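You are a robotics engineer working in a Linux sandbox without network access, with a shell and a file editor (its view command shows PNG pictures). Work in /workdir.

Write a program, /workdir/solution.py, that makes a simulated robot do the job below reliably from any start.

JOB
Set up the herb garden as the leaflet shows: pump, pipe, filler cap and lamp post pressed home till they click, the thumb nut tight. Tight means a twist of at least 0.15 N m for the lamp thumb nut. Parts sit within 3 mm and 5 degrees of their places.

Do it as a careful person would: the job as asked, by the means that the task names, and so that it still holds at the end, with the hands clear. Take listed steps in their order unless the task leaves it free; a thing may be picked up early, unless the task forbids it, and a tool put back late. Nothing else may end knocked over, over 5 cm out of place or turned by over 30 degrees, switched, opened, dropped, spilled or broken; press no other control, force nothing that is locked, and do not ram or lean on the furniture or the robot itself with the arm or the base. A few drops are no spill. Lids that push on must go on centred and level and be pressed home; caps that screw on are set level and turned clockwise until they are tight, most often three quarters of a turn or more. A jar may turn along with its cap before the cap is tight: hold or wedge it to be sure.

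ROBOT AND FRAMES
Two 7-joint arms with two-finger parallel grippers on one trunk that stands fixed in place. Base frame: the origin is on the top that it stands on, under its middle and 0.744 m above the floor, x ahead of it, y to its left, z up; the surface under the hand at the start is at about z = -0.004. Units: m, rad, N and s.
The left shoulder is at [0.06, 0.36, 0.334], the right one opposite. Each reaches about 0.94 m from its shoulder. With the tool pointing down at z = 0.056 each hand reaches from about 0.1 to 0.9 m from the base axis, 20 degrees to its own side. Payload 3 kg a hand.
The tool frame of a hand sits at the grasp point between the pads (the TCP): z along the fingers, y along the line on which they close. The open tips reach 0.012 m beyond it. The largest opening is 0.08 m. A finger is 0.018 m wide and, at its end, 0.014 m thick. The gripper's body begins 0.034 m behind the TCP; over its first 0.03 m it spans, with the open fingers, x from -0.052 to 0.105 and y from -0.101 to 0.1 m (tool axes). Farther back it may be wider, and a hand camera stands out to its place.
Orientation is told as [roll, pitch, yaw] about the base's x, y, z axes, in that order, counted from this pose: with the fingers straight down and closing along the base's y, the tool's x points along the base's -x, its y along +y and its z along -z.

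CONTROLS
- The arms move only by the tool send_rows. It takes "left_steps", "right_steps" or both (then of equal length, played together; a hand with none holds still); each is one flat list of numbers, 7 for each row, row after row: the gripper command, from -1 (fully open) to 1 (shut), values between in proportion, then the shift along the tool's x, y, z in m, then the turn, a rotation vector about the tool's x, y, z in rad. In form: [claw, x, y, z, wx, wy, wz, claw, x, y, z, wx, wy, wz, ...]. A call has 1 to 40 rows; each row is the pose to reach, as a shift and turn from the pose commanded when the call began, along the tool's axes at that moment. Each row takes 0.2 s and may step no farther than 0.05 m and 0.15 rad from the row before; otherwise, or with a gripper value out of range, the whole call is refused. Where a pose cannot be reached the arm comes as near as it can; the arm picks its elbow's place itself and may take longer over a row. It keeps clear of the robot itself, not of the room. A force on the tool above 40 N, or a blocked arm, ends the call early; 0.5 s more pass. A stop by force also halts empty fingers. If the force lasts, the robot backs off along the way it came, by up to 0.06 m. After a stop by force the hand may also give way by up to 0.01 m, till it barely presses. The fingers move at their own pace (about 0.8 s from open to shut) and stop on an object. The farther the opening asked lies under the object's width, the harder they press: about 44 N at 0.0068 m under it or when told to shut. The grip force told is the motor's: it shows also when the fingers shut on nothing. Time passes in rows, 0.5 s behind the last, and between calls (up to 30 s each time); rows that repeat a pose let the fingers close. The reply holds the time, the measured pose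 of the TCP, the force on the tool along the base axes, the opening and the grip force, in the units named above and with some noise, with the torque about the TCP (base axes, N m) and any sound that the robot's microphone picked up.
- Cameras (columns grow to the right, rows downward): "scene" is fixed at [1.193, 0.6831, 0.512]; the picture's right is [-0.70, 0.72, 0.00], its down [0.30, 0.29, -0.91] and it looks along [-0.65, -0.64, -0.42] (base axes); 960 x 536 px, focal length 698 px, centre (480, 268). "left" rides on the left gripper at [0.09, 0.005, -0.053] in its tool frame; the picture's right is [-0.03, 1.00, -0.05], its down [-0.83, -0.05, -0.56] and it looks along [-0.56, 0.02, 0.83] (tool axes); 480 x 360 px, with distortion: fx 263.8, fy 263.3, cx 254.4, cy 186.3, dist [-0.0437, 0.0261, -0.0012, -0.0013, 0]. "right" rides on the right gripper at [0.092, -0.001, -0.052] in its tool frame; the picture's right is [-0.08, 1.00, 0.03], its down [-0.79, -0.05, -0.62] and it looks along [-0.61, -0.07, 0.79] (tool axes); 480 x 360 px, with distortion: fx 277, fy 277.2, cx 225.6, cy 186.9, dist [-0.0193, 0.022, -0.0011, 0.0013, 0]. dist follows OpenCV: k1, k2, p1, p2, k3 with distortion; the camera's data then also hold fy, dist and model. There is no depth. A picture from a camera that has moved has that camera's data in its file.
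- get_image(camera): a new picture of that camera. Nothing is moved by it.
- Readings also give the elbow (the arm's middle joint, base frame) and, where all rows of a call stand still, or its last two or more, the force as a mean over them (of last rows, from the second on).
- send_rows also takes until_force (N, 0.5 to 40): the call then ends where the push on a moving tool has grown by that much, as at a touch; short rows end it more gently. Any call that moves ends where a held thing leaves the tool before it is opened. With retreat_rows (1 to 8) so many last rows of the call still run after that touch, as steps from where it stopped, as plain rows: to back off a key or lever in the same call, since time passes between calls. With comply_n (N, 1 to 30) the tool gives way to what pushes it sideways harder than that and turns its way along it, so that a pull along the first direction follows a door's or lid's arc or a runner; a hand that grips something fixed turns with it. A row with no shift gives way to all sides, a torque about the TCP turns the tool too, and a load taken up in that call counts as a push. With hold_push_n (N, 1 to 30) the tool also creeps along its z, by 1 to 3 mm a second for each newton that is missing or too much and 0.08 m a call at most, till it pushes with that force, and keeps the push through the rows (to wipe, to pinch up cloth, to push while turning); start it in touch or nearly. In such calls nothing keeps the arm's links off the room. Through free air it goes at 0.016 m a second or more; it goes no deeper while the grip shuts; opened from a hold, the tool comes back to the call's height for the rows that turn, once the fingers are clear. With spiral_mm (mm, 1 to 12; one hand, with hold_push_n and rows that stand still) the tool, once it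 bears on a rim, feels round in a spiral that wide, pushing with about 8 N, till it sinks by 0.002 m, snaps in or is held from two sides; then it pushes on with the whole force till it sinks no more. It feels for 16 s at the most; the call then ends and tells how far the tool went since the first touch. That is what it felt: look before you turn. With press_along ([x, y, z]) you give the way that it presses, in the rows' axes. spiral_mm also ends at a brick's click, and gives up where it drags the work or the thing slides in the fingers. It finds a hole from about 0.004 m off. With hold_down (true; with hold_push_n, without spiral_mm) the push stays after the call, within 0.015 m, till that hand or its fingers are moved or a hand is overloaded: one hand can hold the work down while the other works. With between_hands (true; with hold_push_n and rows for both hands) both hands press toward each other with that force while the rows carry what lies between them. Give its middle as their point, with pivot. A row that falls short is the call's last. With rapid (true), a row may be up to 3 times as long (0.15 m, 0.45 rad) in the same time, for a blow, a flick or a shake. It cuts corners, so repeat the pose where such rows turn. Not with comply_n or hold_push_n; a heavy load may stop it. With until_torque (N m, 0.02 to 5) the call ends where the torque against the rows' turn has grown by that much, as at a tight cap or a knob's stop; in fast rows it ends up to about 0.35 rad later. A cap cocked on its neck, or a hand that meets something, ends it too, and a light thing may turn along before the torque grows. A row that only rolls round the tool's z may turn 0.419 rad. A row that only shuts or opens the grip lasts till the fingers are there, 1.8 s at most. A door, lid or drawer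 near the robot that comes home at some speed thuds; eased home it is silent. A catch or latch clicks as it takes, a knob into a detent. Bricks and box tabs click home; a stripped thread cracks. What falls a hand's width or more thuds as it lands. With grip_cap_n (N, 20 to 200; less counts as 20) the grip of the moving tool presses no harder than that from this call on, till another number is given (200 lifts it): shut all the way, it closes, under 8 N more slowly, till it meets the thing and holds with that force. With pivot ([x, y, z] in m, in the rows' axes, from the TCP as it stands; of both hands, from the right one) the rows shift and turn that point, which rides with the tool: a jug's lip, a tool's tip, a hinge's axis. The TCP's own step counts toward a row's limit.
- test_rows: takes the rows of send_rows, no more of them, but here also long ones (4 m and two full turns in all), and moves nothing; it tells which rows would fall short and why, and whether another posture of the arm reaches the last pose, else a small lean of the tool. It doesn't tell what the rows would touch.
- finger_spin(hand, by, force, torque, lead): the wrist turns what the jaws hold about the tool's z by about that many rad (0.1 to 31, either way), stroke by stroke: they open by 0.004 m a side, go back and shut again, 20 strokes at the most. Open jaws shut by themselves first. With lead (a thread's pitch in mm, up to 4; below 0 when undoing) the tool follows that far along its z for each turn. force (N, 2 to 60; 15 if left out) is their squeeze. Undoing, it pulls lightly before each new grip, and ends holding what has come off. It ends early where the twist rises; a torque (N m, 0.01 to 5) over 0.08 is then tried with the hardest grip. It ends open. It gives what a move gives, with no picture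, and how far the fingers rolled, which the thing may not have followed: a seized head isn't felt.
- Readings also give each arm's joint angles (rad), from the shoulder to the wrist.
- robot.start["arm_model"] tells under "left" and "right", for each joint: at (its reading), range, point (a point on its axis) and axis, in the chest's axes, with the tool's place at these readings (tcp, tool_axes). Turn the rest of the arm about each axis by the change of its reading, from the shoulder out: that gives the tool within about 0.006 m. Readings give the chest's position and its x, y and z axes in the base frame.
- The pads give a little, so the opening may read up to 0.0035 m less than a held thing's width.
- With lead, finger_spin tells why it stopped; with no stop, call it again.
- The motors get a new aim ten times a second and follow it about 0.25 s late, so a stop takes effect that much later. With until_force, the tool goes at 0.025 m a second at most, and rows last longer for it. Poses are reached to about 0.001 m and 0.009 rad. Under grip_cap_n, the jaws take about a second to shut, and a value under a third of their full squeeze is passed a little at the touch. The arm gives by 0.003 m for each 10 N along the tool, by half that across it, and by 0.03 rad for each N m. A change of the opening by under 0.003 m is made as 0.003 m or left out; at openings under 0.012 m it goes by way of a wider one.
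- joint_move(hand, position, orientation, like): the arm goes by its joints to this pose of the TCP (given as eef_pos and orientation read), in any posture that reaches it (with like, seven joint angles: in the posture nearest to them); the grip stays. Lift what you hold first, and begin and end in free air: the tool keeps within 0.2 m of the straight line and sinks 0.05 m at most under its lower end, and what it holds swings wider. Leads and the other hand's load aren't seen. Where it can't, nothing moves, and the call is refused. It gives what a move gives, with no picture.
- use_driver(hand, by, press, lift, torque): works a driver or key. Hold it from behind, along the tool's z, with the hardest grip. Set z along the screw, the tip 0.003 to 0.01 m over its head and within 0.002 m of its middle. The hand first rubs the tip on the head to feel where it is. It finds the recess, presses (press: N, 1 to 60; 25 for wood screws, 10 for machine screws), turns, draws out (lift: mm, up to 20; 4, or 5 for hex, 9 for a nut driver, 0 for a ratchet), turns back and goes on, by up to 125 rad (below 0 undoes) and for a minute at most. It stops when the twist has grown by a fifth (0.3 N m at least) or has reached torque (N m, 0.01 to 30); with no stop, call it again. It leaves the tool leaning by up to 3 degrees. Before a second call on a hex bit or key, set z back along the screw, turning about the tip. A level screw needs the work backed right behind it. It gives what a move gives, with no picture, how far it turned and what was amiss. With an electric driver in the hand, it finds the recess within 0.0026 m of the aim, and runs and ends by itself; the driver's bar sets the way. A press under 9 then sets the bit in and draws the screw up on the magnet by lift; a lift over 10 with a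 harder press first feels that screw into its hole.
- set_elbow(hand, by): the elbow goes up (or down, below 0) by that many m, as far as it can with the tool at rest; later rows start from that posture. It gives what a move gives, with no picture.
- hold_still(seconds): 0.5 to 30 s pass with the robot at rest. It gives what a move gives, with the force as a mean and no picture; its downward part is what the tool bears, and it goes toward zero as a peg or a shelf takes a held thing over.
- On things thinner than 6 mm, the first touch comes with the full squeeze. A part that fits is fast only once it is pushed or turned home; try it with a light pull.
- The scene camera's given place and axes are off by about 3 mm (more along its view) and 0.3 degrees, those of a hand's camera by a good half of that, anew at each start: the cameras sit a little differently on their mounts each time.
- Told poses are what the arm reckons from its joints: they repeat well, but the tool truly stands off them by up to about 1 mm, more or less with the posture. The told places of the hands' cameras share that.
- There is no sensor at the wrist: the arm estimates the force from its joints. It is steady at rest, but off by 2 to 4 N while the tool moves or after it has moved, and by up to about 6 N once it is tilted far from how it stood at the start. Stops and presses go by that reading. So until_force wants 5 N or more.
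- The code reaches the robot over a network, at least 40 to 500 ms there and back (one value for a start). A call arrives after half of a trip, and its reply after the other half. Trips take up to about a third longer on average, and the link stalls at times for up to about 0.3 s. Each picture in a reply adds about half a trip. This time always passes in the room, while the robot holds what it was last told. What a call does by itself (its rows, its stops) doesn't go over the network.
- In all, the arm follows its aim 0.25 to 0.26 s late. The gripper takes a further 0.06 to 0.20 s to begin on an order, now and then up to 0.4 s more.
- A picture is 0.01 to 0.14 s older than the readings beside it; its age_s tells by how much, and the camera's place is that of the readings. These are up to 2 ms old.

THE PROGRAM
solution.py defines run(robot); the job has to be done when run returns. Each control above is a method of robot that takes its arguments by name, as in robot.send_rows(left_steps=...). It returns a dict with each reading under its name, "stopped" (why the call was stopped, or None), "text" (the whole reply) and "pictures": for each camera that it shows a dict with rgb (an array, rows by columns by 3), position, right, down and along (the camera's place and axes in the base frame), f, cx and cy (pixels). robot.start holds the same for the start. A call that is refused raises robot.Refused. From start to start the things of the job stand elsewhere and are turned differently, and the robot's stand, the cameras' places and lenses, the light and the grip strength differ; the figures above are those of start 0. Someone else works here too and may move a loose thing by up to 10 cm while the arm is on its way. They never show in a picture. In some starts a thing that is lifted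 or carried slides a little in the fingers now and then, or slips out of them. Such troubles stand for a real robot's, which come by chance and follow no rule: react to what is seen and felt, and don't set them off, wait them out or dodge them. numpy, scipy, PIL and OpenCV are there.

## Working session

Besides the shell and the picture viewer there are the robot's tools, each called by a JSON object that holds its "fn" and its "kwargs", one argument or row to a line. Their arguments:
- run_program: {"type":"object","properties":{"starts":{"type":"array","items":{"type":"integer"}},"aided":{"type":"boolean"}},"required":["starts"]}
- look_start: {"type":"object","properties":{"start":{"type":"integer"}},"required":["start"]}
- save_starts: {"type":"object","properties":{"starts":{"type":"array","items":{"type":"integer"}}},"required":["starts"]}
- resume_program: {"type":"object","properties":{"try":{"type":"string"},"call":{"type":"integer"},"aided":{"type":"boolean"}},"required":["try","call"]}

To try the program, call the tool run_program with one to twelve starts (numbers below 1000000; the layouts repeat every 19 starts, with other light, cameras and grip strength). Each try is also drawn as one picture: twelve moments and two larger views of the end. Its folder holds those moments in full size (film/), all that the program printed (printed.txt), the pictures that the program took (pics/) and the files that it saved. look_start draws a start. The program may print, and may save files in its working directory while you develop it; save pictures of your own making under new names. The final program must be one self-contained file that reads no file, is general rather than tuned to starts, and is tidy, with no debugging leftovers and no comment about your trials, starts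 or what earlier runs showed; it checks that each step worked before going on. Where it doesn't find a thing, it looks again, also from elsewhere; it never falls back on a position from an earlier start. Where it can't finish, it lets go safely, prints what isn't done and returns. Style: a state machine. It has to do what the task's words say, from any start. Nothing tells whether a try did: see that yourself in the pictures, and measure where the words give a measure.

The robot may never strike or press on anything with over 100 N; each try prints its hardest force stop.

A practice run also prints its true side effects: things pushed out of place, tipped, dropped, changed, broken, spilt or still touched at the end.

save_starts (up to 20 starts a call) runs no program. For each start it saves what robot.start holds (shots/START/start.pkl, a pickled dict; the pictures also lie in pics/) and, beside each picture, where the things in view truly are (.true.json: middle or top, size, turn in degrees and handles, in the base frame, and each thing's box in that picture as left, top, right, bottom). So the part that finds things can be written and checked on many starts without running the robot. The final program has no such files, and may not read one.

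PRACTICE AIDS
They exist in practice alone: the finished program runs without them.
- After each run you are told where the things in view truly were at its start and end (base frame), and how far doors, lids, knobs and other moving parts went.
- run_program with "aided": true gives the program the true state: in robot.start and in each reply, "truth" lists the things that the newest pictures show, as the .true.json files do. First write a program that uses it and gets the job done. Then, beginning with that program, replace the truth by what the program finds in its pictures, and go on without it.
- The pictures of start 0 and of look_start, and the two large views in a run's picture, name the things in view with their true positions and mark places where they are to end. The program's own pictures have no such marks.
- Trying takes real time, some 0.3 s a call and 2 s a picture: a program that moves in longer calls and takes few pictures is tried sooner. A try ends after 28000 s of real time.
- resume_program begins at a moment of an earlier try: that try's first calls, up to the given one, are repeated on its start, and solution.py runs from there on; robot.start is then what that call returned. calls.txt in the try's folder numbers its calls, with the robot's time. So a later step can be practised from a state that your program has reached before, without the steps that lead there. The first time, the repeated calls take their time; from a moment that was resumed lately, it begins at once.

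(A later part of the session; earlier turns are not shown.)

```bash
cd /workdir && cat src/a_geometry.py src/b_shapes.py
```

```text
"""Sets up the herb garden with two arms, in the order of its leaflet.

The parts are found by fitting 3-D edge models to the pictures of the hand
cameras. A state machine then takes each part through: find, pick, stand it
upright (by passing it to the other hand), fit, check.
"""
import collections
import enum
import functools
import itertools
import math

import cv2
import numpy as np
from scipy import fft
from scipy.spatial import cKDTree
from scipy.spatial.transform import Rotation

MM = 0.001
EX, EY, EZ = np.eye(3)
FINGERS_DOWN = np.diag([-1.0, 1.0, -1.0])
SIDES = ("left", "right")


# --------------------------------------------------------------------------
# Geometry
# --------------------------------------------------------------------------

def norm(v):
    return float(np.linalg.norm(v))


def unit(v):
    return v / np.maximum(np.linalg.norm(v, axis=-1, keepdims=True), 1e-12)


def wrap(angle, period=2 * math.pi):
    return (angle + period / 2) % period - period / 2


def rot(vector):
    return cv2.Rodrigues(np.array(vector, float))[0]


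def rotvec(matrix):
    return Rotation.from_matrix(matrix).as_rotvec()


def between(a, b):
    """The shortest rotation that takes direction a to direction b."""
    axis = np.cross(a, b)
    return rot(unit(axis) * math.atan2(norm(axis), np.dot(a, b)))


def downward(yaw, pitch=0.0):
    """Tool axes with the fingers down; pitch swings the camera toward the vertical."""
    return rot(EZ * yaw) @ rot(EY * pitch) @ FINGERS_DOWN


def ramp(x, zero, one):
    return np.clip((x - zero) / (one - zero), 0.0, 1.0)


class Pose:
    """A rigid placement: position p and axes R."""

    def __init__(self, p=(0, 0, 0), R=np.eye(3)):
        self.p, self.R = np.array(p, float), np.array(R, float)

    def __matmul__(self, other):
        return Pose(self.R @ other.p + self.p, self.R @ other.R)

    def inv(self):
        return Pose(-self.R.T @ self.p, self.R.T)

    def out(self, points):
        return np.asarray(points) @ self.R.T + self.p

    def into(self, points):
        return (np.asarray(points) - self.p) @ self.R

    def shifted(self, by):
        return Pose(self.p + by, self.R)

    def back(self, distance):
        """Drawn back along its own z axis."""
        return self.shifted(-distance * self.R[:, 2])

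    def turned(self, R, about):
        return Pose(R @ (self.p - about) + about, R @ self.R)

    def towards(self, other, share):
        return Pose(self.p + share * (other.p - self.p),
                    self.R @ rot(share * rotvec(self.R.T @ other.R)))

    def angle_to(self, other):
        return math.acos(np.clip((np.trace(self.R.T @ other.R) - 1) / 2, -1, 1))

    @property
    def yaw(self):
        return math.atan2(-self.R[0, 1], self.R[1, 1])

    @property
    def tilt(self):
        return math.acos(np.clip(self.R[2, 2], -1, 1))


class Shape:
    """The model of a part, in mm at nominal size: edges, convex solids and colour spots."""

    def __init__(self):
        self.points = np.zeros((0, 3))
        self.tangents = np.zeros((0, 3))
        self.skin = np.zeros((0, 3))
        self.cones, self.blocks, self.solids, self.spots = [], [], [], []
        self.tip = math.inf  # edges above this height tell its ends apart

    def _edge(self, points, tangents):
        self.points = np.vstack([self.points, points])
        self.tangents = np.vstack([self.tangents, tangents])

    def line(self, a, b):
        a, b = np.array(a, float), np.array(b, float)
        n = int(np.clip(norm(b - a) / 2.0, 2, 40))
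        share = (np.arange(n) + 1.0) / (n + 1)
        self._edge(a + share[:, None] * (b - a), np.tile(unit(b - a), (n, 1)))

    def rect(self, x, y, hx, hy, z):
        corners = [(x + i * hx, y + j * hy, z) for i, j in ((-1, -1), (1, -1), (1, 1), (-1, 1))]
        for a, b in zip(corners, corners[1:] + corners[:1]):
            self.line(a, b)

    def ring(self, r, z, x=0.0, y=0.0):
        spokes = circle(int(np.clip(3 * r, 14, 44)))
        self._edge(r * spokes + (x, y, z), np.cross(EZ, spokes))

    def box(self, x, y, hx, hy, z0, z1, edges="top foot sides", rounding=0.0):
        inset = 0.3 * rounding
        ex, ey = hx - inset, hy - inset
        if "top" in edges:
            self.rect(x, y, ex, ey, z1 - inset)
        if "foot" in edges:
            self.rect(x, y, ex, ey, z0 + inset)
        if "sides" in edges:
            for i, j in itertools.product((-1, 1), repeat=2):
                self.line((x + i * ex, y + j * ey, z0), (x + i * ex, y + j * ey, z1))
        low, high = np.array([x - hx, y - hy, z0]), np.array([x + hx, y + hy, z1])
        if "outline" in edges:
            self.blocks.append(((low + high) / 2, (high - low) / 2 - rounding, rounding))
        self.solids.append((np.vstack([np.eye(3), -np.eye(3)]), np.r_[high, -low] - inset))
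        spacing = max(3.5, norm(high - low) / 60)
        axes = [np.linspace(a, b, int((b - a) / spacing) + 2) for a, b in zip(low, high)]
        grid = np.stack(np.meshgrid(*axes), -1).reshape(-1, 3)
        self.skin = np.vstack([self.skin, grid[((grid == low) | (grid == high)).any(1)]])

    def cone(self, r0, z0, r1, z1, edges="top foot sides"):
        if "top" in edges:
            self.ring(r1, z1)
        if "foot" in edges:
            self.ring(r0, z0)
        if "sides" in edges:
            self.cones.append((r0, z0, r1, z1))
        slope = (r1 - r0) / (z1 - z0)
        normals = circle(16) / math.cos(math.pi / 16) - slope * EZ
        self.solids.append((np.vstack([normals, EZ, -EZ]),
                            np.r_[np.full(16, r0 - slope * z0), z1, -z0]))
        rings = [(r0 + slope * (z - z0), z) for z in np.linspace(z0, z1, int((z1 - z0) / 4) + 2)]
        rings.append((r1 / 2, z1))
        self.skin = np.vstack([self.skin] + [r * circle(int(2 * r) + 4) + z * EZ for r, z in rings])

    def paint(self, colour, points):
        self.spots.append((colour, np.array(points, float)))

    def bounds(self):
        return np.array([self.skin.min(0), self.skin.max(0)])

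    def outline(self, eye):
        """Edge points and their tangents, with the round sides as seen from the eye."""
        points, tangents = [self.points], [self.tangents]
        reach, bearing = math.hypot(eye[0], eye[1]), math.atan2(eye[1], eye[0])
        for r0, z0, r1, z1 in self.cones:
            at_eye = r0 + (r1 - r0) * (eye[2] - z0) / (z1 - z0)
            if abs(at_eye) >= reach:
                continue
            n = int(np.clip((z1 - z0) / 2.0, 2, 16))
            share = (np.arange(n)[:, None] + 0.5) / n
            for sign in (-1, 1):
                angle = bearing + sign * math.acos(at_eye / reach)
                spoke = np.array([math.cos(angle), math.sin(angle), 0.0])
                a, b = r0 * spoke + z0 * EZ, r1 * spoke + z1 * EZ
                points.append(a + share * (b - a))
                tangents.append(np.tile(unit(b - a), (n, 1)))
        for (centre, half, rounding), axis in itertools.product(self.blocks, range(3)):
            along = np.eye(3)[axis]
            for signs in itertools.product((-1, 1), repeat=2):
                corner = np.insert(signs, axis, 0)
                outward = unit(np.cross(along, centre + corner * half - eye))
                outward *= np.sign(outward @ corner)
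                if (outward * corner).min() >= 0:
                    run = np.linspace(-1, 1, 18)[:, None] * half * along
                    points.append(centre + corner * half + rounding * outward + run)
                    tangents.append(np.tile(along, (18, 1)))
        return np.vstack(points), np.vstack(tangents)

    def hides(self, eye, points, grow):
        """Which points lie behind the solids, each grown by so many mm."""
        hidden = np.zeros(len(points), bool)
        rays = points - eye
        for normals, offsets in self.solids:
            gap = offsets + grow - normals @ eye
            rate = rays @ normals.T
            rate[rate == 0] = 1e-9
            hit = gap / rate
            enter = np.where(rate < 0, hit, 0.0).max(1)
            leave = np.where(rate > 0, hit, 1.0).min(1)
            hidden |= np.maximum(enter, 0.0) < np.minimum(leave, 1.0)
        return hidden


def circle(n):
    angles = np.arange(n) * 2 * math.pi / n
    return np.c_[np.cos(angles), np.sin(angles), np.zeros(n)]


def patch(xs, ys, zs):
    return list(itertools.product(xs, ys, zs))


class Thing:
    """A shape at a pose; size is its scale against the nominal model."""

    def __init__(self, kind, pose, size, shape=None):
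        self.kind, self.pose, self.size = kind, pose, size
        self.shape = shape or SHAPES[kind]
        self.score, self.fitted, self.doubted = 0.0, False, False

    def at(self, pose):
        return Thing(self.kind, pose, self.size, self.shape)

    def out(self, points):
        return self.pose.out(np.asarray(points, float) * (MM * self.size))

    def into(self, points):
        return self.pose.into(points) / (MM * self.size)

    def skin(self):
        return self.out(self.shape.skin)

    @property
    def middle(self):
        return self.out(self.shape.bounds.mean(0))

    @property
    def foot(self):
        return self.skin()[:, 2].min()

    def hides(self, eye, points, grow):
        eye, points = self.into(eye), self.into(points)
        low, high = self.shape.bounds
        to_middle = (low + high) / 2 - eye
        passing = to_middle @ to_middle - (unit(points - eye) @ to_middle).max() ** 2
        if passing > (norm(high - low) / 2 + grow) ** 2:
            return np.zeros(len(points), bool)
        return self.shape.hides(eye, points, grow)


# --------------------------------------------------------------------------
# The kit and the hand (mm at nominal size; z is up when a part is fitted)
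# --------------------------------------------------------------------------

# Hue (centre, spread) in degrees, then the ranges of saturation and value.
COLOURS = {
    "green": ((118, 42), (0.25, 1), (0.15, 9)),
    "blue": ((212, 28), (0.30, 1), (0.25, 9)),
    "yellow": ((56, 14), (0.16, 1), (0.75, 9)),
    "red": ((357, 16), (0.42, 1), (0.48, 9)),
    "brown": ((18, 30), (0.20, 1), (0.08, 0.70)),
    "wood": ((30, 16), (0.30, 1), (0.55, 9)),
    "black": ((0, 180), (0, 1), (0, 0.36)),
    "dark": ((0, 180), (0, 0.35), (0, 0.52)),
    "white": ((0, 180), (0, 0.20), (0.62, 9)),
}

POT_HOLES = [(k * 63.1, -22.3) for k in (-1.5, -0.5, 0.5, 1.5)]
GAUGE_HOLE, PIPE_HOLE, CAP_HOLE = (-106.9, 32.6), (-56.0, 31.6), (96.7, 31.5)
SOCKET = (0.0, 79.4)
RIM, LEDGE, FLOOR, SOCKET_FLOOR, DECK_THICK = 80.2, 70.6, 9.0, 39.0, 5.3
PUMP_TOP, SHOULDER, TENON_TOP, STUD_TOP, COLLAR = 40.6, 166.5, 186.6, 199.0, 21.4

# Palm, camera and wrist in the tool frame, by their low and high corners.
HAND_BOXES = [((-33, -104, -300), (33, 104, -34)), ((-56, -30, -300), (128, 30, -30)),
              ((-70, -70, -300), (70, 70, -110))]


def tank_shape():
    s = Shape()
    s.rect(0, 0, 140.4, 64.2, RIM)
    s.box(0, 0, 140.4, 64.2, 0, FLOOR, "")
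    s.box(*PIPE_HOLE, 25, 21, FLOOR, 15, "")
    s.line((-18.4, 94.6, RIM), (18.4, 94.6, RIM))
    for sign in (-1, 1):
        s.box(sign * 137.4, 0, 3, 64.2, 0, RIM, "")
        s.box(0, sign * 61.2, 140.4, 3, 0, RIM, "")
        s.box(sign * 16, SOCKET[1], 2.4, 15.2, 12, RIM, "")
        s.line((sign * 18.4, 64.2, RIM), (sign * 18.4, 94.6, RIM))
        s.paint("white", patch((-120, -60, 0, 60, 120), [sign * 62], [RIM]))
    s.box(0, 92.2, 18.4, 2.4, 12, RIM, "")
    s.rect(*SOCKET, 11.5, 8.5, RIM - 2.5)
    s.paint("white", patch((-16, 16), (72, 82, 92), [RIM]))
    return s


def deck_shape():
    s = Shape()
    s.box(0, 0, 133.4, 57.0, 0, DECK_THICK, "top")
    s.box(0, 17.3, 18.3, 4.1, DECK_THICK, 28.5, "", 2)
    for hole in POT_HOLES:
        s.ring(19.7, DECK_THICK, *hole)
    for radius, hole in ((9.2, GAUGE_HOLE), (8.4, PIPE_HOLE), (13.3, CAP_HOLE)):
        s.ring(radius, DECK_THICK, *hole)
    s.paint("green", patch((-126, -80, -30, 30, 65, 126), (-50, 5, 50), [DECK_THICK]))
    return s


def lamp_shape():
    s = Shape()
    s.box(0, 0, 17.3, 16.3, 0, COLLAR, "top sides")
    s.rect(0, 0, 7.4, 6.4, COLLAR)
    s.box(0, -47, 12.2, 31, 0, 17.3, "")
    for x in (-12.1, 12.1):
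        s.line((x, -18, 17.3), (x, -77, 17.3))
    s.box(0, -101.4, 106.9, 23.6, 0, 17.2, "top", 3)
    s.ring(5.8, 17.2, 0, -101.9)
    s.paint("white", patch((-95, -60, -25, 25, 60, 95), (-115, -88), [17.2]))
    s.paint("white", patch((-6, 6), (-25, -45, -65), [17.3]))
    return s


def post_shape():
    s = Shape()
    s.box(0, 0, 11.2, 8.15, 0, SHOULDER)
    s.box(0, 0, 7.15, 6.1, SHOULDER, TENON_TOP - 0.5, "top sides")
    s.cone(2.5, TENON_TOP, 2.5, STUD_TOP, "sides")
    heights = (6, 40, 80, 120, 160)
    s.paint("white", patch((-4, 4), (-8.15, 8.15), heights) + patch((-11.2, 11.2), [0], heights)
            + patch([0], (-6.1, 6.1), (172, 180)))
    s.tip = SHOULDER - 1
    return s


def pump_shape():
    s = Shape()
    s.box(0, 0, 22.4, 18.4, 0, PUMP_TOP, "outline", 3)
    s.cone(4.6, PUMP_TOP, 4.6, 50.0, "top sides")
    s.paint("dark", patch((-15, 15), (-11, 11), (0, PUMP_TOP))
            + patch((-15, 15), (-18.4, 18.4), (8, 32)) + patch((-22.4, 22.4), (-11, 11), (8, 32)))
    s.tip = PUMP_TOP
    return s


def leaflet_shape():
    """The leaflet leans back toward +y from its lower edge, over a foot plate."""
    s = Shape()
    half, depth, height, foot = 210.0, 152.0, 265.0, 195.0
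    corners = [(-half, 0, 1), (half, 0, 1), (half, depth, height), (-half, depth, height)]
    for a, b in zip(corners, corners[1:] + corners[:1]):
        s.line(a, b)
    across, shares = np.linspace(-half, half, 43), np.linspace(0, 1, 32)
    s.skin = np.array([(x, depth * k, height * k) for x in across for k in shares]
                      + patch((-half, half), foot * shares, [5.0]))
    s.solids.append((np.array([EX, -EX, EY, -EZ, unit(np.array([0, -height, depth]))]),
                     np.array([half, half, depth, 0, 0])))
    s.paint("white", [(x, depth * 0.03, height * 0.03) for x in across[1:-1:2]])
    return s


def round_shape(cones, paints, rings=()):
    """A turned part; each paint is a colour with the (radius, height) of its spots."""
    s = Shape()
    for cone in cones:
        s.cone(*cone)
    for ring in rings:
        s.ring(*ring)
    for colour, places in paints:
        s.paint(colour, np.vstack([r * circle(8) + z * EZ for r, z in places]))
    return s


def fingers_shape(opening):
    """Both fingers in the tool frame, with the edges that the hand's camera sees."""
    s = Shape()
    half = opening / MM / 2
    lines = [((8.75, 9.05, 9.85), (8.75, 9.3, -5.15)), ((8.75, 8.7, -5.3), (-8.75, 8.25, -5.25)),
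             ((-8.75, 8.25, -5.25), (-8.75, 0.15, -4.75)), ((8.75, 9.05, 9.85), (8.75, -1.25, 9.55)),
             ((8.75, 14.3, 9.1), (8.75, 14.6, -5.3)), ((8.75, 15.85, -5.45), (9.5, 21.75, -15.5))]
    for sign in (-1, 1):
        for ends in lines:
            s.line(*[(x, sign * (half + y), z) for x, y, z in ends])
        s.box(0, sign * (half + 7.2), 9, 7.4, -5.5, 11, "")
        s.box(0, sign * (half + 14), 10, 6.5, -14, -5.5, "")
        s.box(0, sign * (half + 19), 10.5, 7.5, -36, -14, "")
        s.box(0, sign * (half + 8), 10.5, 8, -36, -27, "")
        s.paint("white", patch([8.75], [sign * (half + 11.8)], (-2, 0, 2, 4, 6)))
    return s


def hand_shape():
    s = Shape()
    for (x0, y0, z0), (x1, y1, z1) in HAND_BOXES:
        s.box((x0 + x1) / 2, (y0 + y1) / 2, (x1 - x0) / 2, (y1 - y0) / 2, z0, z1, "")
    return s


SHAPES = {
    "tank": tank_shape(),
    "hand": hand_shape(),
    "leaflet": leaflet_shape(),
    "deck": deck_shape(),
    "lamp": lamp_shape(),
    "post": post_shape(),
    "pump": pump_shape(),
    "pipe": round_shape(
        [(9.6, 0, 9.6, 14.2), (9.6, 14.2, 5.8, 18, ""), (5.8, 18, 5.8, 44.6, "sides"),
         (5.8, 44.6, 4.2, 46.8, "top")],
        [("blue", [(9.6, 7), (5.8, 26), (5.8, 38), (2, 46.8)])]),
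    "pot": round_shape(
        [(15.5, 0, 18.8, 39.4, "foot sides"), (24.9, 39.4, 24.9, 41.6, "top foot"),
         (21.5, 41.6, 18.9, 50, "")],
        [("black", [(17.2, 20), (22, 41.6), (12, 50)])], [(16.3, 50)]),
    "plug": round_shape(
        [(11.5, 0, 13.0, 59.6)], [("brown", [(11.9, 15), (12.7, 45), (8.5, 59.6)])], [(3.6, 59.6)]),
    "dome": round_shape(
        [(23.6, 0, 23.6, 32, "top sides"), (23.6, 32, 19, 36.8, "")],
        [("white", [(8, 36.8), (16, 36.8)])]),
    "cap": round_shape(
        [(13, 0, 13, 9, ""), (17.1, 9, 17.1, 20.4)], [("yellow", [(5, 20.4), (12, 20.4)])]),
    "gauge": round_shape(
        [(8.6, 0, 8.6, 56, "foot sides"), (12.2, 56, 12.2, 72), (12.2, 72, 10.2, 74.3, "")],
        [("red", [(6, 74.3), (12.2, 65)])]),
    "nut": round_shape([(13.8, 0, 13.8, 15.4)], [("green", [(4, 15.4), (10, 15.4)])]),
    "stand": round_shape([(17.3, 0, 17.3, 30.4)], [("wood", [(13.3, 30.4)])], [(9.3, 30.4)]),
}

# How far a part can turn about its z before it looks the same (0: it is round).
SYMMETRY = {"tank": 2 * math.pi, "deck": 2 * math.pi, "lamp": 2 * math.pi, "leaflet": 2 * math.pi,
            "post": math.pi, "pump": math.pi}

UPRIGHT = np.eye(3)
ON_BACK = rot(EX * math.pi / 2)
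ON_EDGE = ON_BACK @ rot(EZ * math.pi / 2)
RESTS = {"post": [ON_BACK, ON_EDGE], "pump": [UPRIGHT, ON_BACK, ON_EDGE],
         "pipe": [UPRIGHT, rot(EX * 1.69)]}
```

```bash
cd /workdir && cat src/e_arm.py src/f_grips.py
```

```text
# --------------------------------------------------------------------------
# One arm
# --------------------------------------------------------------------------

WIDE_OPEN = 0.08
TIPS = 12 * MM


class Trouble(Exception):
    """A step did not go as meant."""


def room(tool, opening, points, load=None):
    """How far each piece of the hand, and its load, stays from the points."""
    half = opening / MM / 2
    boxes = list(HAND_BOXES)
    for thick, end in ((15, TIPS / MM), (22, -6), (27, -15)):
        boxes += [((-10, half, -36), (10, half + thick, end)), ((-10, -half - thick, -36), (10, -half, end))]
    boxes = np.array(boxes) * MM
    if load:
        boxes = np.vstack([boxes, [[load.skin().min(0), load.skin().max(0)]]])
    local = tool.into(points[np.abs(points[:, :2] - tool.p[:2]).max(1) < 0.24]).astype(np.float32)
    gaps = np.full(len(boxes), 0.03)
    for index, (low, high) in enumerate(boxes):
        near = local[local[:, 2] < high[2] + 0.03]
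        gap = np.maximum(np.maximum(low - near, near - high), 0)
        if not load and high[2] == TIPS:
            gap[:, 2] *= 4  # the tips feel their way down, so they need less room below
        gaps[index] = math.sqrt((gap ** 2).sum(1).min(initial=0.03 ** 2))
    return gaps


def eased(steps):
    """Shares of a way of so many full steps, with a gentle start and end."""
    count = int(steps) + 3
    speeds = np.minimum(np.minimum(np.arange(1, count + 1), np.arange(count, 0, -1)), 3)
    return np.cumsum(speeds) / speeds.sum()


class Arm:
    """Moves, grips and looks with one hand. Its load is a thing placed in the tool frame."""

    def __init__(self, robot, side):
        self.robot, self.side = robot, side
        self.sign = 1 if side == "left" else -1
        self.shoulder = np.array([0.06, 0.36 * self.sign, 0.334])
        self.home = Pose((0.42, 0.42 * self.sign, 0.33), downward(0))
        self.claw, self.load = -1.0, None
        self.read(robot.start)
        self.aim, self.aim_trust = self.pose, 1
        self.mount = self.pose.inv() @ camera_pose(robot.start["pictures"][side])
        self.mount_error, self.white = np.zeros(3), np.ones(3, np.float32)

    def read(self, reply):
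        key = self.side + "_"
        axes = Rotation.from_euler("xyz", reply[key + "orientation"]).as_matrix() @ FINGERS_DOWN
        self.pose = Pose(reply[key + "eef_pos"], axes)
        self.width = reply[key + "gripper_width"]
        self.force = np.array(reply[key + "contact_force"])
        return reply

    # Seeing

    def picture(self):
        return self.robot.get_image(camera=self.side)["pictures"][self.side]

    def view(self, picture):
        view = View(picture)
        tool = view.pose @ self.mount.inv()
        view.pose, view.white = tool @ self.mount.shifted(self.mount_error), self.white
        view.tool = tool
        view.blockers = [Thing("fingers", tool, 1, fingers_shape(self.width))]
        if self.load:
            view.blockers.append(self.load.at(tool @ self.load.pose))
        return view

    def look(self):
        return self.view(self.picture())

    def calibrate(self, pictures):
        """Finds the camera's true place and its white from the open fingers in the pictures."""
        view = View({**pictures[0], "rgb": np.mean([picture["rgb"] for picture in pictures], 0)})
        view.pose = self.mount
        shape, fits = fingers_shape(WIDE_OPEN), []
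        shape.solids = []
        for offset in sorted(itertools.product(np.linspace(-5, 5, 5) * MM, repeat=3), key=norm):
            fits.append(fit(Thing("fingers", Pose(offset), 1, shape), [view], [.003] * 3 + [0] * 4, 3 * MM))
            if len(fits) >= 7 and max(f.score for f in fits) > 0.72:
                break
        fingers = max(fits, key=lambda f: f.score)
        if fingers.score > 0.55:
            spots = fingers.out(np.vstack([points for _, points in shape.spots]))
            white = np.median(sample(view.rgb.astype(np.float32), view.project(spots)[None])[0], 0)
            self.mount_error, self.white = -fingers.pose.p, white / white.mean()

    # Reach

    def polar(self, tool):
        """Bearing, radius, height, lean (two numbers) and the wrist's twist from its middle."""
        x, y, _ = tool.p - self.shoulder
        bearing = math.atan2(y, x)
        axes = rot(-EZ * bearing) @ tool.R
        lean = between(-EZ, axes[:, 2])
        twist = wrap(Pose(R=lean.T @ axes).yaw + self.sign * math.pi / 4)
        return np.r_[bearing, math.hypot(x, y), tool.p[2], rotvec(lean)[:2], twist]

    def from_polar(self, polar):
        bearing, radius, height, lean_x, lean_y, twist = polar
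        turn = rot(EZ * bearing)
        place = self.shoulder * (1, 1, 0) + turn @ (radius, 0, height)
        return Pose(place, turn @ rot((lean_x, lean_y, 0)) @ downward(twist - self.sign * math.pi / 4))

    def strain(self, tool):
        """The cost of a pose that is near the arm's limits."""
        x, y, z = tool.back(0.21).p - self.shoulder
        stretch, twist = math.hypot(math.hypot(x, y) - 0.088, z), abs(self.polar(tool)[5])
        if not 0.16 < stretch < 0.712 or twist > 2.8:
            return math.inf
        return (6 * ramp(stretch, 0.24, 0.16) ** 2 + 4 * ramp(stretch, 0.66, 0.712) ** 2
                + 3 * ramp(twist, 2.3, 2.8) ** 2 + 0.1 * twist + 2 * max(stretch - 0.4, 0))

    def reaches(self, *poses):
        start, end = self.polar(self.aim), self.polar(poses[0])
        way = [self.from_polar(start + share * (end - start)) for share in np.linspace(0.2, 1, 5)]
        reply = self.robot.test_rows(**self.rows(way + list(poses[1:])))
        return "every row is in reach" in reply["text"]

    # Moving

    def rows(self, poses):
        numbers, turn = [], np.zeros(3)
        for pose in poses:
            step = self.aim.inv() @ pose
            short = rotvec(step.R)
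            turn = min((short, short - 2 * math.pi * unit(short)), key=lambda way: norm(way - turn))
            numbers += [float(number) for number in (self.claw, *step.p, *turn)]
        return {self.side + "_steps": numbers}

    def send(self, poses, **options):
        """Plays rows and keeps track of the commanded pose, from which the next ones count."""
        reply = self.read(self.robot.send_rows(**self.rows(poses), **options))
        if reply["stopped"] or "hold_push_n" in options or norm(poses[-1].p - self.pose.p) > 3 * MM:
            self.aim, self.aim_trust = self.pose, 0
        elif poses[-1] is not self.aim:
            self.aim_trust = min(self.aim_trust + 1, 4)
            self.aim = poses[-1].towards(self.pose, 0 if "until_force" in options else 1 / self.aim_trust)
        return reply

    def follow(self, poses):
        """Moves through free air."""
        for first in range(0, len(poses), 40):
            part = poses[first:first + 40]
            stopped = self.send(part, rapid=True)["stopped"]
            if stopped or norm(self.pose.p - part[-1].p) > 0.012:
                raise Trouble(f"the {self.side} hand fell short: {stopped or 'out of reach'}")

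    def move(self, goal):
        """Goes straight to a pose."""
        steps = max(norm(goal.p - self.aim.p) / 0.04, self.aim.angle_to(goal) / 0.15)
        self.follow([self.aim.towards(goal, share) for share in eased(steps)])

    def rise(self, height):
        self.move(self.aim.shifted(EZ * height))

    def travel(self, goal, obstacles):
        """Goes up, across at a height that is clear of the obstacles, and down to a pose."""
        start, end = self.polar(self.aim), self.polar(goal)
        up, over = start.copy(), end.copy()
        for height in max(start[2], end[2]) + np.arange(0, 0.4, 0.015):
            up[2] = over[2] = height
            shares = np.linspace(0, 1, 2 * int(self.length(up, over)) + 2)
            if all(room(self.from_polar(up + share * (over - up)), self.width, obstacles, self.load).min() > 0.02
                   for share in shares):
                break
        legs = [(a, b) for a, b in ((start, up), (up, over), (over, end)) if self.length(a, b) > 0.01]
        self.follow([self.from_polar(a + share * (b - a)) for a, b in legs
                     for share in eased(self.length(a, b))] or [goal])

    def length(self, a, b):
        """The rows that it takes from one polar pose to another."""
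        change = b - a
        way = norm((change[0] * max(a[1], b[1]), change[1], change[2]))
        turn = norm((change[3], change[4], change[0] + change[5]))
        return max(way / 0.08, turn / 0.3) * (1.4 if self.load else 1)

    def feel(self, goal, step=4 * MM, force=6):
        """Goes straight toward a pose and tells whether it touched something on the way."""
        count = min(int(norm(goal.p - self.aim.p) / step) + 1, 40)
        way = [self.aim.towards(goal, (row + 1) / count) for row in range(count)]
        return bool(self.send(way, until_force=force)["stopped"])

    def push(self, force, rows=5, **options):
        """Presses straight down."""
        down = [float(number) for number in -self.pose.R[2]]
        return self.send([self.aim] * rows, hold_push_n=force, press_along=down, **options)

    # Gripping

    def set_opening(self, opening):
        """Takes effect with the next move."""
        self.claw = 1 - 2 * min(opening, WIDE_OPEN) / WIDE_OPEN

    def shut(self, force):
        self.claw = 1.0
        self.send([self.aim] * 2, grip_cap_n=force)

    def let_go(self, extra=9 * MM):
        self.set_opening(self.width + extra)
        self.load = None
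        self.send([self.aim] * 2)


# --------------------------------------------------------------------------
# Grips
# --------------------------------------------------------------------------

Grip = collections.namedtuple("Grip", "pose width style cost")
Choice = collections.namedtuple("Choice", "cost arm grip opening use")

# From above: where the fingertips come (x, y, z), and the width across x and across y.
# None: it cannot be taken that way. A single width: it is round there.
TOP_HOLDS = {
    "pump": ((0, 0, PUMP_TOP + 0.3), 9.2), "pipe": ((0, 0, 29), 11.6),
    "deck": ((0, 17.3, 10), (None, 9.5)), "pot": ((0, 0, 42.3), 44.5),
    "plug": ((0, 0, 50), 25.8), "dome": ((0, 0, 17), 47.2),
    "cap": ((0, 0, 10.5), 34.2), "gauge": ((0, 0, 58.5), 24.4),
    "post": ((0, 0, SHOULDER + 1), (14.3, 12.2)), "lamp": ((0, -30, 3), (24.4, None)),
    "nut": ((0, 0, 3), 27.6),
}

# From the side: the heights at which the fingers may close, with the widths there.
SIDE_HOLDS = {
    "pump": [(17, (44.8, 36.8))],
    "pipe": [(6, 19.2), (30, 11.6)],
    "post": [(z, (22.4, 16.3)) for z in (90, 110, 70, 130, 50)],
}

PITCHES = (0, 0.25, -0.25, 0.5, -0.5)
GENTLE, FIRM = 20, 200
SQUEEZE = collections.defaultdict(lambda: FIRM, pot=GENTLE, plug=GENTLE, dome=GENTLE, gauge=GENTLE)


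def spins(width):
    """The turns about a part's z that the fingers may have, each with the width then."""
    if np.isscalar(width):
        return [(angle, width) for angle in np.arange(24) * math.pi / 12]
    return [(k * math.pi / 2, width[1 - k % 2]) for k in range(4) if width[1 - k % 2]]


def top_grips(part, pitches):
    tips, widths = TOP_HOLDS[part.kind]
    for (spin, width), pitch in itertools.product(spins(widths), pitches):
        lift = TIPS * math.cos(pitch) + 9 * MM * abs(math.sin(pitch))
        place = np.array(tips) * part.size * MM + EZ * lift
        yield Grip(Pose(place, downward(spin, pitch)), width * part.size * MM, "top", 8 * abs(pitch))


def side_grips(part):
    """Grips on a lying part. With the camera toward its foot, the other hand can take its top."""
    down = unit(-part.pose.R[2] * (1, 1, 0))
    for rank, (height, widths) in enumerate(SIDE_HOLDS.get(part.kind, ())):
        along, width = down, widths
        if not np.isscalar(widths):
            axis = np.abs(down).argmax()
            along, width = np.eye(3)[axis] * np.sign(down[axis]), widths[1 - axis]
        centre = EZ * height * part.size * MM
        lowest = max(part.foot + TIPS + 1 * MM - part.pose.out(centre)[2], 0)
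        free_top = TOP_HOLDS[part.kind][0][2] - height > 20
        for camera, raised in itertools.product((-EZ, EZ), np.arange(4) * 2.5 * MM):
            pose = Pose(centre, np.c_[camera, np.cross(along, camera), along]).back(lowest + raised)
            style = "side" if camera[2] < 0 and free_top and lowest + raised < 8 * MM else "other"
            yield Grip(pose, width * part.size * MM, style, 0.5 * rank + raised / MM)


def crowding(tool, opening, obstacles):
    """The cost of a pose that leaves the hand little room."""
    gaps = room(tool, opening, obstacles)
    return 5 * (ramp(gaps, 8 * MM, 0) ** 2).sum() + 40 * (gaps < 0.5 * MM).sum()


def seated_poses(kind, seat):
    """All poses in which a part looks the same in its seat."""
    period = SYMMETRY.get(kind, math.pi / 12)
    return [seat @ Pose(R=rot(EZ * angle)) for angle in np.arange(0, 6.2, period)]
```

```bash
cd /workdir && cat src/g_job.py
```

```text
# --------------------------------------------------------------------------
# The job
# --------------------------------------------------------------------------

# The leaflet's steps: the part, what takes it, its places there, how deep it
# goes in (mm) and whether it has to click.
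Step = collections.namedtuple("Step", "kind host places depth clicks")
POT_FOOT = DECK_THICK - 39.4
STEPS = [
    Step("pump", "tank", [(*PIPE_HOLE, FLOOR)], 10, True),
    Step("pipe", "pump", [(0, 0, PUMP_TOP)], 9.4, True),
    Step("deck", "tank", [(0, 0, LEDGE)], 20, False),
    Step("pot", "deck", [(*hole, POT_FOOT) for hole in POT_HOLES], 39.4, False),
    Step("plug", "deck", [(*hole, POT_FOOT + 2) for hole in POT_HOLES], 48, False),
    Step("dome", "deck", [(*hole, POT_FOOT + 41.6) for hole in POT_HOLES], 20, False),
    Step("cap", "deck", [(*CAP_HOLE, DECK_THICK - 9)], 9, True),
    Step("gauge", "deck", [(*GAUGE_HOLE, DECK_THICK - 56)], 56, False),
    Step("post", "tank", [(*SOCKET, SOCKET_FLOOR)], RIM - SOCKET_FLOOR, True),
    Step("lamp", "post", [(0, 0, SHOULDER)], STUD_TOP - SHOULDER, False),
    Step("nut", "lamp", [(0, 0, COLLAR)], STUD_TOP - SHOULDER - COLLAR, False),
]

# Where each hand looks from to cover its half of the bench: x, y to its own side, pitch.
SURVEY_STOPS = [(0.45, 0.42, 0.45), (0.68, 0.42, 0.35), (0.68, 0.14, 0.35), (0.48, 0.12, 0.45),
                (0.42, 0.25, 0.75)]


class State(enum.Enum):
    SURVEY = "survey"
    CHOOSE = "choose"
    APPROACH = "approach"
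    GRASP = "grasp"
    HAND_OVER = "hand_over"
    SET_ASIDE = "set_aside"
    CARRY = "carry"
    INSERT = "insert"
    CHECK = "check"
    RECOVER = "recover"
    FINISH = "finish"
    END = "end"


class Job:
    """The state machine. Each state is a method that returns the next state."""

    def __init__(self, robot):
        self.robot = robot
        self.arms = [Arm(robot, side) for side in SIDES]
        self.bench = Bench()
        self.todo = [(step, place) for step in STEPS for place in step.places]
        self.state = State.SURVEY
        self.arm, self.part, self.place, self.choice = self.arms[0], None, None, None
        self.seated, self.surveys, self.troubles = None, 0, 0

    def run(self):
        while self.state is not State.END:
            try:
                self.state = getattr(self, self.state.value)()
            except (Trouble, self.robot.Refused) as trouble:
                print(f"{self.state.value}: {trouble}")
                self.state = State.END if self.state is State.FINISH else State.RECOVER

    @property
    def step(self):
        return self.todo[0][0]

    @property
    def other(self):
        return self.arms[self.arm is self.arms[0]]

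    def seat(self, place):
        host, tank = self.bench.all(self.step.host)[0], self.bench.all("tank")[0]
        return Pose(host.out(place), tank.pose.R)

    def park(self, arm):
        if norm(arm.pose.p - arm.home.p) > 0.02:
            arm.travel(arm.home, self.bench.obstacles())

    def use(self, arm):
        self.arm = arm
        self.park(self.other)

    def release(self):
        self.part.pose = self.arm.pose @ self.arm.load.pose
        self.bench.things.append(self.part)
        self.arm.let_go()
        self.arm.rise(0.05)

    # States

    def survey(self):
        """Looks over the whole bench with both hands."""
        bench, views = self.bench, []
        for arm in self.arms:
            self.use(arm)
            arm.set_opening(WIDE_OPEN)
            pictures = []
            for x, y, pitch in SURVEY_STOPS:
                arm.travel(Pose((x, y * arm.sign, 0.31), downward(0, pitch)), bench.obstacles())
                pictures.append(arm.picture())
            if not self.surveys:
                arm.calibrate(pictures)
            views += [arm.view(picture) for picture in pictures]
        self.surveys += 1
        plan = Plan(views, *WORK_AREA)
        if not bench.size:
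            bench.measure(plan)
        if not bench.size:
            raise Trouble("the tank and the deck are not to be seen")
        bench.doubt(views)
        bench.search(plan)
        bench.trace_trays(views)
        return State.CHOOSE

    def choose(self):
        """Takes the easiest part of the step next; parts and places are paired from right to left."""
        if not self.todo:
            return State.FINISH
        parts = sorted((t for t in self.bench.all(self.step.kind, False) if not t.doubted),
                       key=lambda part: part.middle[1])
        places = sorted((place for step, place in self.todo if step is self.step),
                        key=lambda place: self.seat(place).p[1])
        if not parts:
            raise Trouble(f"no {self.step.kind} is to be seen")
        self.part, self.place = min(zip(parts, places), key=lambda pair: self.choices(*pair)[0].cost)
        return State.APPROACH

    def approach(self):
        """Looks at the part from afar and from near, as it may have been moved."""
        part, views = self.part, []
        for distance in (0.15, 0.05):
            self.choice = self.reachable(self.choices(part, self.place, self.choice if views else None))
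            self.use(self.choice.arm)
            self.arm.set_opening(max(self.choice.opening, 0 if views else 0.06))
            tool = part.pose @ self.choice.grip.pose
            self.arm.travel(tool.back(distance), self.bench.obstacles())
            views.append(self.arm.look())
            if not self.review(views[-1], part):
                return State.APPROACH
            others = self.bench.besides(part)
            seen = self.bench.settle(part, views, others, 0.3 * MM if len(views) == 1 else 1 * MM)
            seen = self.bench.likeliest_rest(seen, views, others) if part.kind in RESTS else seen
            turned = part.pose.R[:, 2] @ seen.pose.R[:, 2] < 0.9
            part.pose = min(seated_poses(part.kind, seen.pose), key=part.pose.angle_to)
            if turned:
                return State.APPROACH
        return State.GRASP

    def grasp(self):
        arm, part, grip = self.arm, self.part, self.choice.grip
        tool = part.pose @ grip.pose
        arm.move(tool.back(0.035))
        if arm.feel(tool):
            short = norm(arm.pose.p - tool.p)
            if short > 5 * MM:
                raise Trouble(f"the fingers met something above the {part.kind}")
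            arm.move(arm.pose.back(1 * MM))
        arm.shut(SQUEEZE[part.kind])
        if abs(arm.width + 1 * MM - grip.width) > 4 * MM:
            raise Trouble(f"the fingers did not close on the {part.kind}")
        self.take(arm, part, grip)
        self.bench.things.remove(part)
        arm.rise(0.05)
        return self.choice.use

    def hand_over(self):
        """One hand holds a part out by its side, and the other takes it by its top."""
        giver, taker = self.arm, self.other
        obstacles = self.bench.obstacles()
        offer = Pose((0.52, 0.02 * giver.sign, 0.32), downward(-giver.sign * math.pi / 2, -math.pi / 4))
        natural = Pose(R=downward(-taker.sign * math.pi / 2, -math.pi / 4))
        giver.travel(offer, obstacles)
        part = giver.load.at(giver.pose @ giver.load.pose)
        grip = min(top_grips(part, [0]), key=lambda g: natural.angle_to(part.pose @ g.pose))
        taker.set_opening(0.06)
        taker.travel((part.pose @ grip.pose).back(0.13), obstacles)
        views = []
        for distance, aside in ((0.09, 0.0), (0.04, 0.03)):
            taker.move(part.pose @ grip.pose @ Pose((aside, 0, -distance)))
            views.append(self.watch(taker, giver))
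            part = fit(part, views, [.002, .002, .002, .01, .05, .01, 0], frame=giver.pose)
        if not believed(part.kind, part.score):
            raise Trouble(f"the {part.kind} is not where the fingers took it")
        taker.set_opening(grip.width + 0.016)
        taker.move((part.pose @ grip.pose).back(0.03))
        taker.feel(part.pose @ grip.pose)
        taker.shut(SQUEEZE[part.kind])
        if abs(taker.width + 1 * MM - grip.width) > 4 * MM:
            raise Trouble(f"the other hand did not get the {part.kind}")
        self.take(taker, part, grip)
        giver.let_go(0.02)
        giver.move(giver.pose.back(0.1))
        self.use(taker)
        return State.CARRY

    def set_aside(self):
        """Puts the part down on a free spot of a tray, turned so that it can be taken better."""
        arm, part, bench = self.arm, self.part, self.bench
        obstacles, options = bench.obstacles(), []
        nearest = cKDTree(obstacles[:, :2])
        for (x, y), yaw in itertools.product(bench.free_spots(nearest), np.arange(12) * math.pi / 6):
            there = resting(part.kind, part.pose.R, part.size, x, y, bench.table + TRAY_FLOOR, yaw)
            tool = there.pose @ arm.load.pose.inv()
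            cost = arm.strain(tool) + 3 * norm(there.middle - part.middle)
            if cost < math.inf and nearest.query(there.skin()[:, :2])[0].min() > 3 * MM:
                options.append((cost + crowding(tool, arm.width + 9 * MM, obstacles), tool, there))
        weighed = []
        for cost, tool, there in sorted(options, key=lambda option: option[0])[:60]:
            weighed.append((cost + self.choices(there, self.place, pitches=[0])[0].cost, tool, there))
            if weighed[-1][0] < cost + 4:
                break
        if not weighed:
            raise Trouble(f"there is no room to put the {part.kind} down")
        _, tool, there = min(weighed, key=lambda option: option[0])
        arm.travel(tool.shifted(EZ * 0.02), obstacles)
        arm.feel(tool.shifted(-EZ * 5 * MM), 1.5 * MM)
        self.release()
        return State.APPROACH

    def carry(self):
        """Brings the part over its seat, and measures both from two heights."""
        arm, step, bench = self.arm, self.step, self.bench
        obstacles = bench.obstacles()
        _, turn = self.best_seating(arm, arm.load, arm.width, self.place, obstacles)
        views = []
        for lift in (0.10, 0.015):
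            tool = self.seating_tool(turn).shifted(EZ * (step.depth * bench.size * MM + lift))
            if step.kind == "deck" and not views:
                tool = tool.shifted(self.seat(self.place).R @ (0, -0.15, 0.08))  # to see past the deck
            if views and step.kind != "deck":
                arm.move(tool)
            else:
                arm.travel(tool, obstacles)
            views.append(arm.look())
            self.measure_load(views[-1])
            self.measure_host(views)
        self.seated = self.seating_tool(turn)
        return State.INSERT

    def insert(self):
        arm, step, seated = self.arm, self.step, self.seated
        depth = step.depth * self.bench.size * MM
        arm.move(seated.shifted(EZ * (depth + 5 * MM)))
        touched = arm.feel(seated.shifted(EZ * (depth - 6 * MM)), 1.5 * MM)
        if not touched and depth > 15 * MM:
            touched = arm.feel(seated.shifted(EZ * 5 * MM))
        if not touched:
            arm.feel(seated.shifted(-EZ * 4 * MM), 1.5 * MM)
        if step.kind == "nut":
            arm.read(self.robot.finger_spin(hand=arm.side, by=25, torque=0.25, lead=1))
            arm.aim = arm.pose
        elif step.clicks:
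            for options in ({"comply_n": 4}, {"spiral_mm": 4}, {"comply_n": 4}):
                if "snap" in arm.push(28, 10, **options)["text"]:
                    break
        elif arm.pose.p[2] - seated.p[2] > 3 * MM:
            arm.push(8, spiral_mm=4)
        self.release()
        return State.CHECK

    def check(self):
        part, view = self.part, self.arm.look()
        seat = self.seat(self.place)
        part.pose = Pose(part.pose.p, seat.R)
        seen = fit(part, [view], [.001, .001, .002, 0, 0, .02, 0], others=self.bench.besides(part))
        part.pose, part.fitted = seen.pose, True
        self.todo.remove((self.step, self.place))
        return State.CHOOSE

    def recover(self):
        return State.FINISH

    def finish(self):
        for arm in self.arms:
            arm.let_go()
            self.park(arm)
        if self.todo:
            print("Not done:", ", ".join(step.kind for step, _ in self.todo))
        return State.END

    # Planning

    def choices(self, part, place, former=None, pitches=PITCHES):
        """The ways to pick a part up, the best first."""
        obstacles = self.bench.obstacles(part)
        grips = top_grips(part, pitches) if part.pose.tilt < 0.6 else side_grips(part)
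        if former:
            grips = [grip for grip in grips if grip.pose.angle_to(former.grip.pose) < 0.6]
        onward, found = {}, []
        for grip in grips:
            tool = part.pose @ grip.pose
            crowd, opening = min((crowding(tool, grip.width + extra, obstacles) + cost, grip.width + extra)
                                 for extra, cost in ((14 * MM, 0), (7 * MM, 1.5)))
            for arm in [former.arm] if former else self.arms:
                cost, use = 15, State.SET_ASIDE
                if grip.style == "side":
                    cost, use = 0, State.HAND_OVER
                elif grip.style == "top" and not (part.kind == "nut" and grip.cost):
                    key = arm.side, round(grip.pose.R[2, 0], 2), round(grip.pose.yaw, 2) * (part.kind in SYMMETRY)
                    if key not in onward:
                        onward[key] = self.best_seating(arm, part.at(grip.pose.inv()), grip.width, place, obstacles)
                    if onward[key][0] < 35:
                        cost, use = onward[key][0], State.CARRY
                found.append(Choice(grip.cost + crowd + arm.strain(tool) + cost, arm, grip, opening, use))
        return sorted(found, key=lambda choice: choice.cost)

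    def reachable(self, choices):
        for choice in choices[:25]:
            tool = self.part.pose @ choice.grip.pose
            if choice.cost < math.inf:
                self.use(choice.arm)
                if choice.arm.reaches(tool.back(0.15), tool, tool.shifted(EZ * 0.12)):
                    return choice
        raise Trouble(f"the {self.part.kind} is out of reach")

    def best_seating(self, arm, load, width, place, obstacles):
        """The cost of seating a load, and the part's best turn against its seat."""
        seat, tank = self.seat(place), self.bench.all("tank")[0]
        options = []
        for turn in seated_poses(load.kind, Pose()):
            tool = seat @ turn @ load.pose.inv()
            cost = arm.strain(tool)
            if cost < math.inf:
                cost += crowding(tool, width + 9 * MM, obstacles)
            if load.kind in ("pump", "pipe"):
                cost += 1 + tool.R[:, 0] @ tank.pose.R[:, 1]  # the tank's wall hides the seat
            options.append((cost, turn))
        return min(options, key=lambda option: option[0])

    def seating_tool(self, turn):
        return self.seat(self.place) @ turn @ self.arm.load.pose.inv()

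    # Measuring

    def review(self, view, wanted):
        """Brings the bench up to date with a view. Tells whether the wanted thing is where it was."""
        before = wanted.middle
        self.bench.doubt([view])
        if any(thing.doubted and norm(thing.middle - before) < 0.2 for thing in self.bench.things):
            self.bench.search(Plan([view], before[:2] - 0.24, before[:2] + 0.24))
        if wanted.doubted:
            raise Trouble(f"the {wanted.kind} is gone")
        return norm(wanted.middle - before) < 5 * MM

    def take(self, arm, part, grip):
        """Notes a part as the arm's load; the closing fingers have centred and squared it."""
        held = arm.pose.inv() @ part.pose
        fingers = held @ grip.pose
        arm.load = part.at(held.turned(between(fingers.R[:, 1], EY), fingers.p).shifted(-fingers.p * EY))

    def watch(self, watcher, holder):
        view = watcher.look()
        view.blockers += [Thing("hand", holder.pose, 1),
                          Thing("fingers", holder.pose, 1, fingers_shape(holder.width))]
        return view

    def measure_load(self, view):
        """Sees how the part lies in the fingers, where it may have slid."""
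        arm = self.arm
        load = view.blockers.pop()
        spin = 0.05 if load.kind == "pump" else 0.001
        seen = fit(load, [view], [.0003, .0003, .001, 0, 0, spin, 0], 1.5 * MM, frame=view.tool)
        slid = fit(load, [view], [.001, .0003, .005, 0, .05, spin, 0], 8 * MM, frame=view.tool)
        if slid.score > seen.score + 0.08:
            seen = slid
        view.blockers.append(seen)
        if not believed(seen.kind, seen.score):
            raise Trouble(f"the {seen.kind} is not in the fingers as it was")
        arm.load = seen.at(view.tool.inv() @ seen.pose)

    def measure_host(self, views):
        bench = self.bench
        tank, host = bench.all("tank")[0], bench.all(self.step.host)[0]
        for thing in [tank] + [host] * (host is not tank):
            lean = 0.01 if thing.kind in ("post", "lamp") else 0
            seen = fit(thing, views, [.003, .003, .0005, lean, lean, .02, 0], 4 * MM, bench.besides(thing))
            if not believed(seen.kind, seen.score):
                raise Trouble(f"the {thing.kind} is not where it was")
            bench.move(thing, seen.pose)


def run(robot):
    Job(robot).run()
```

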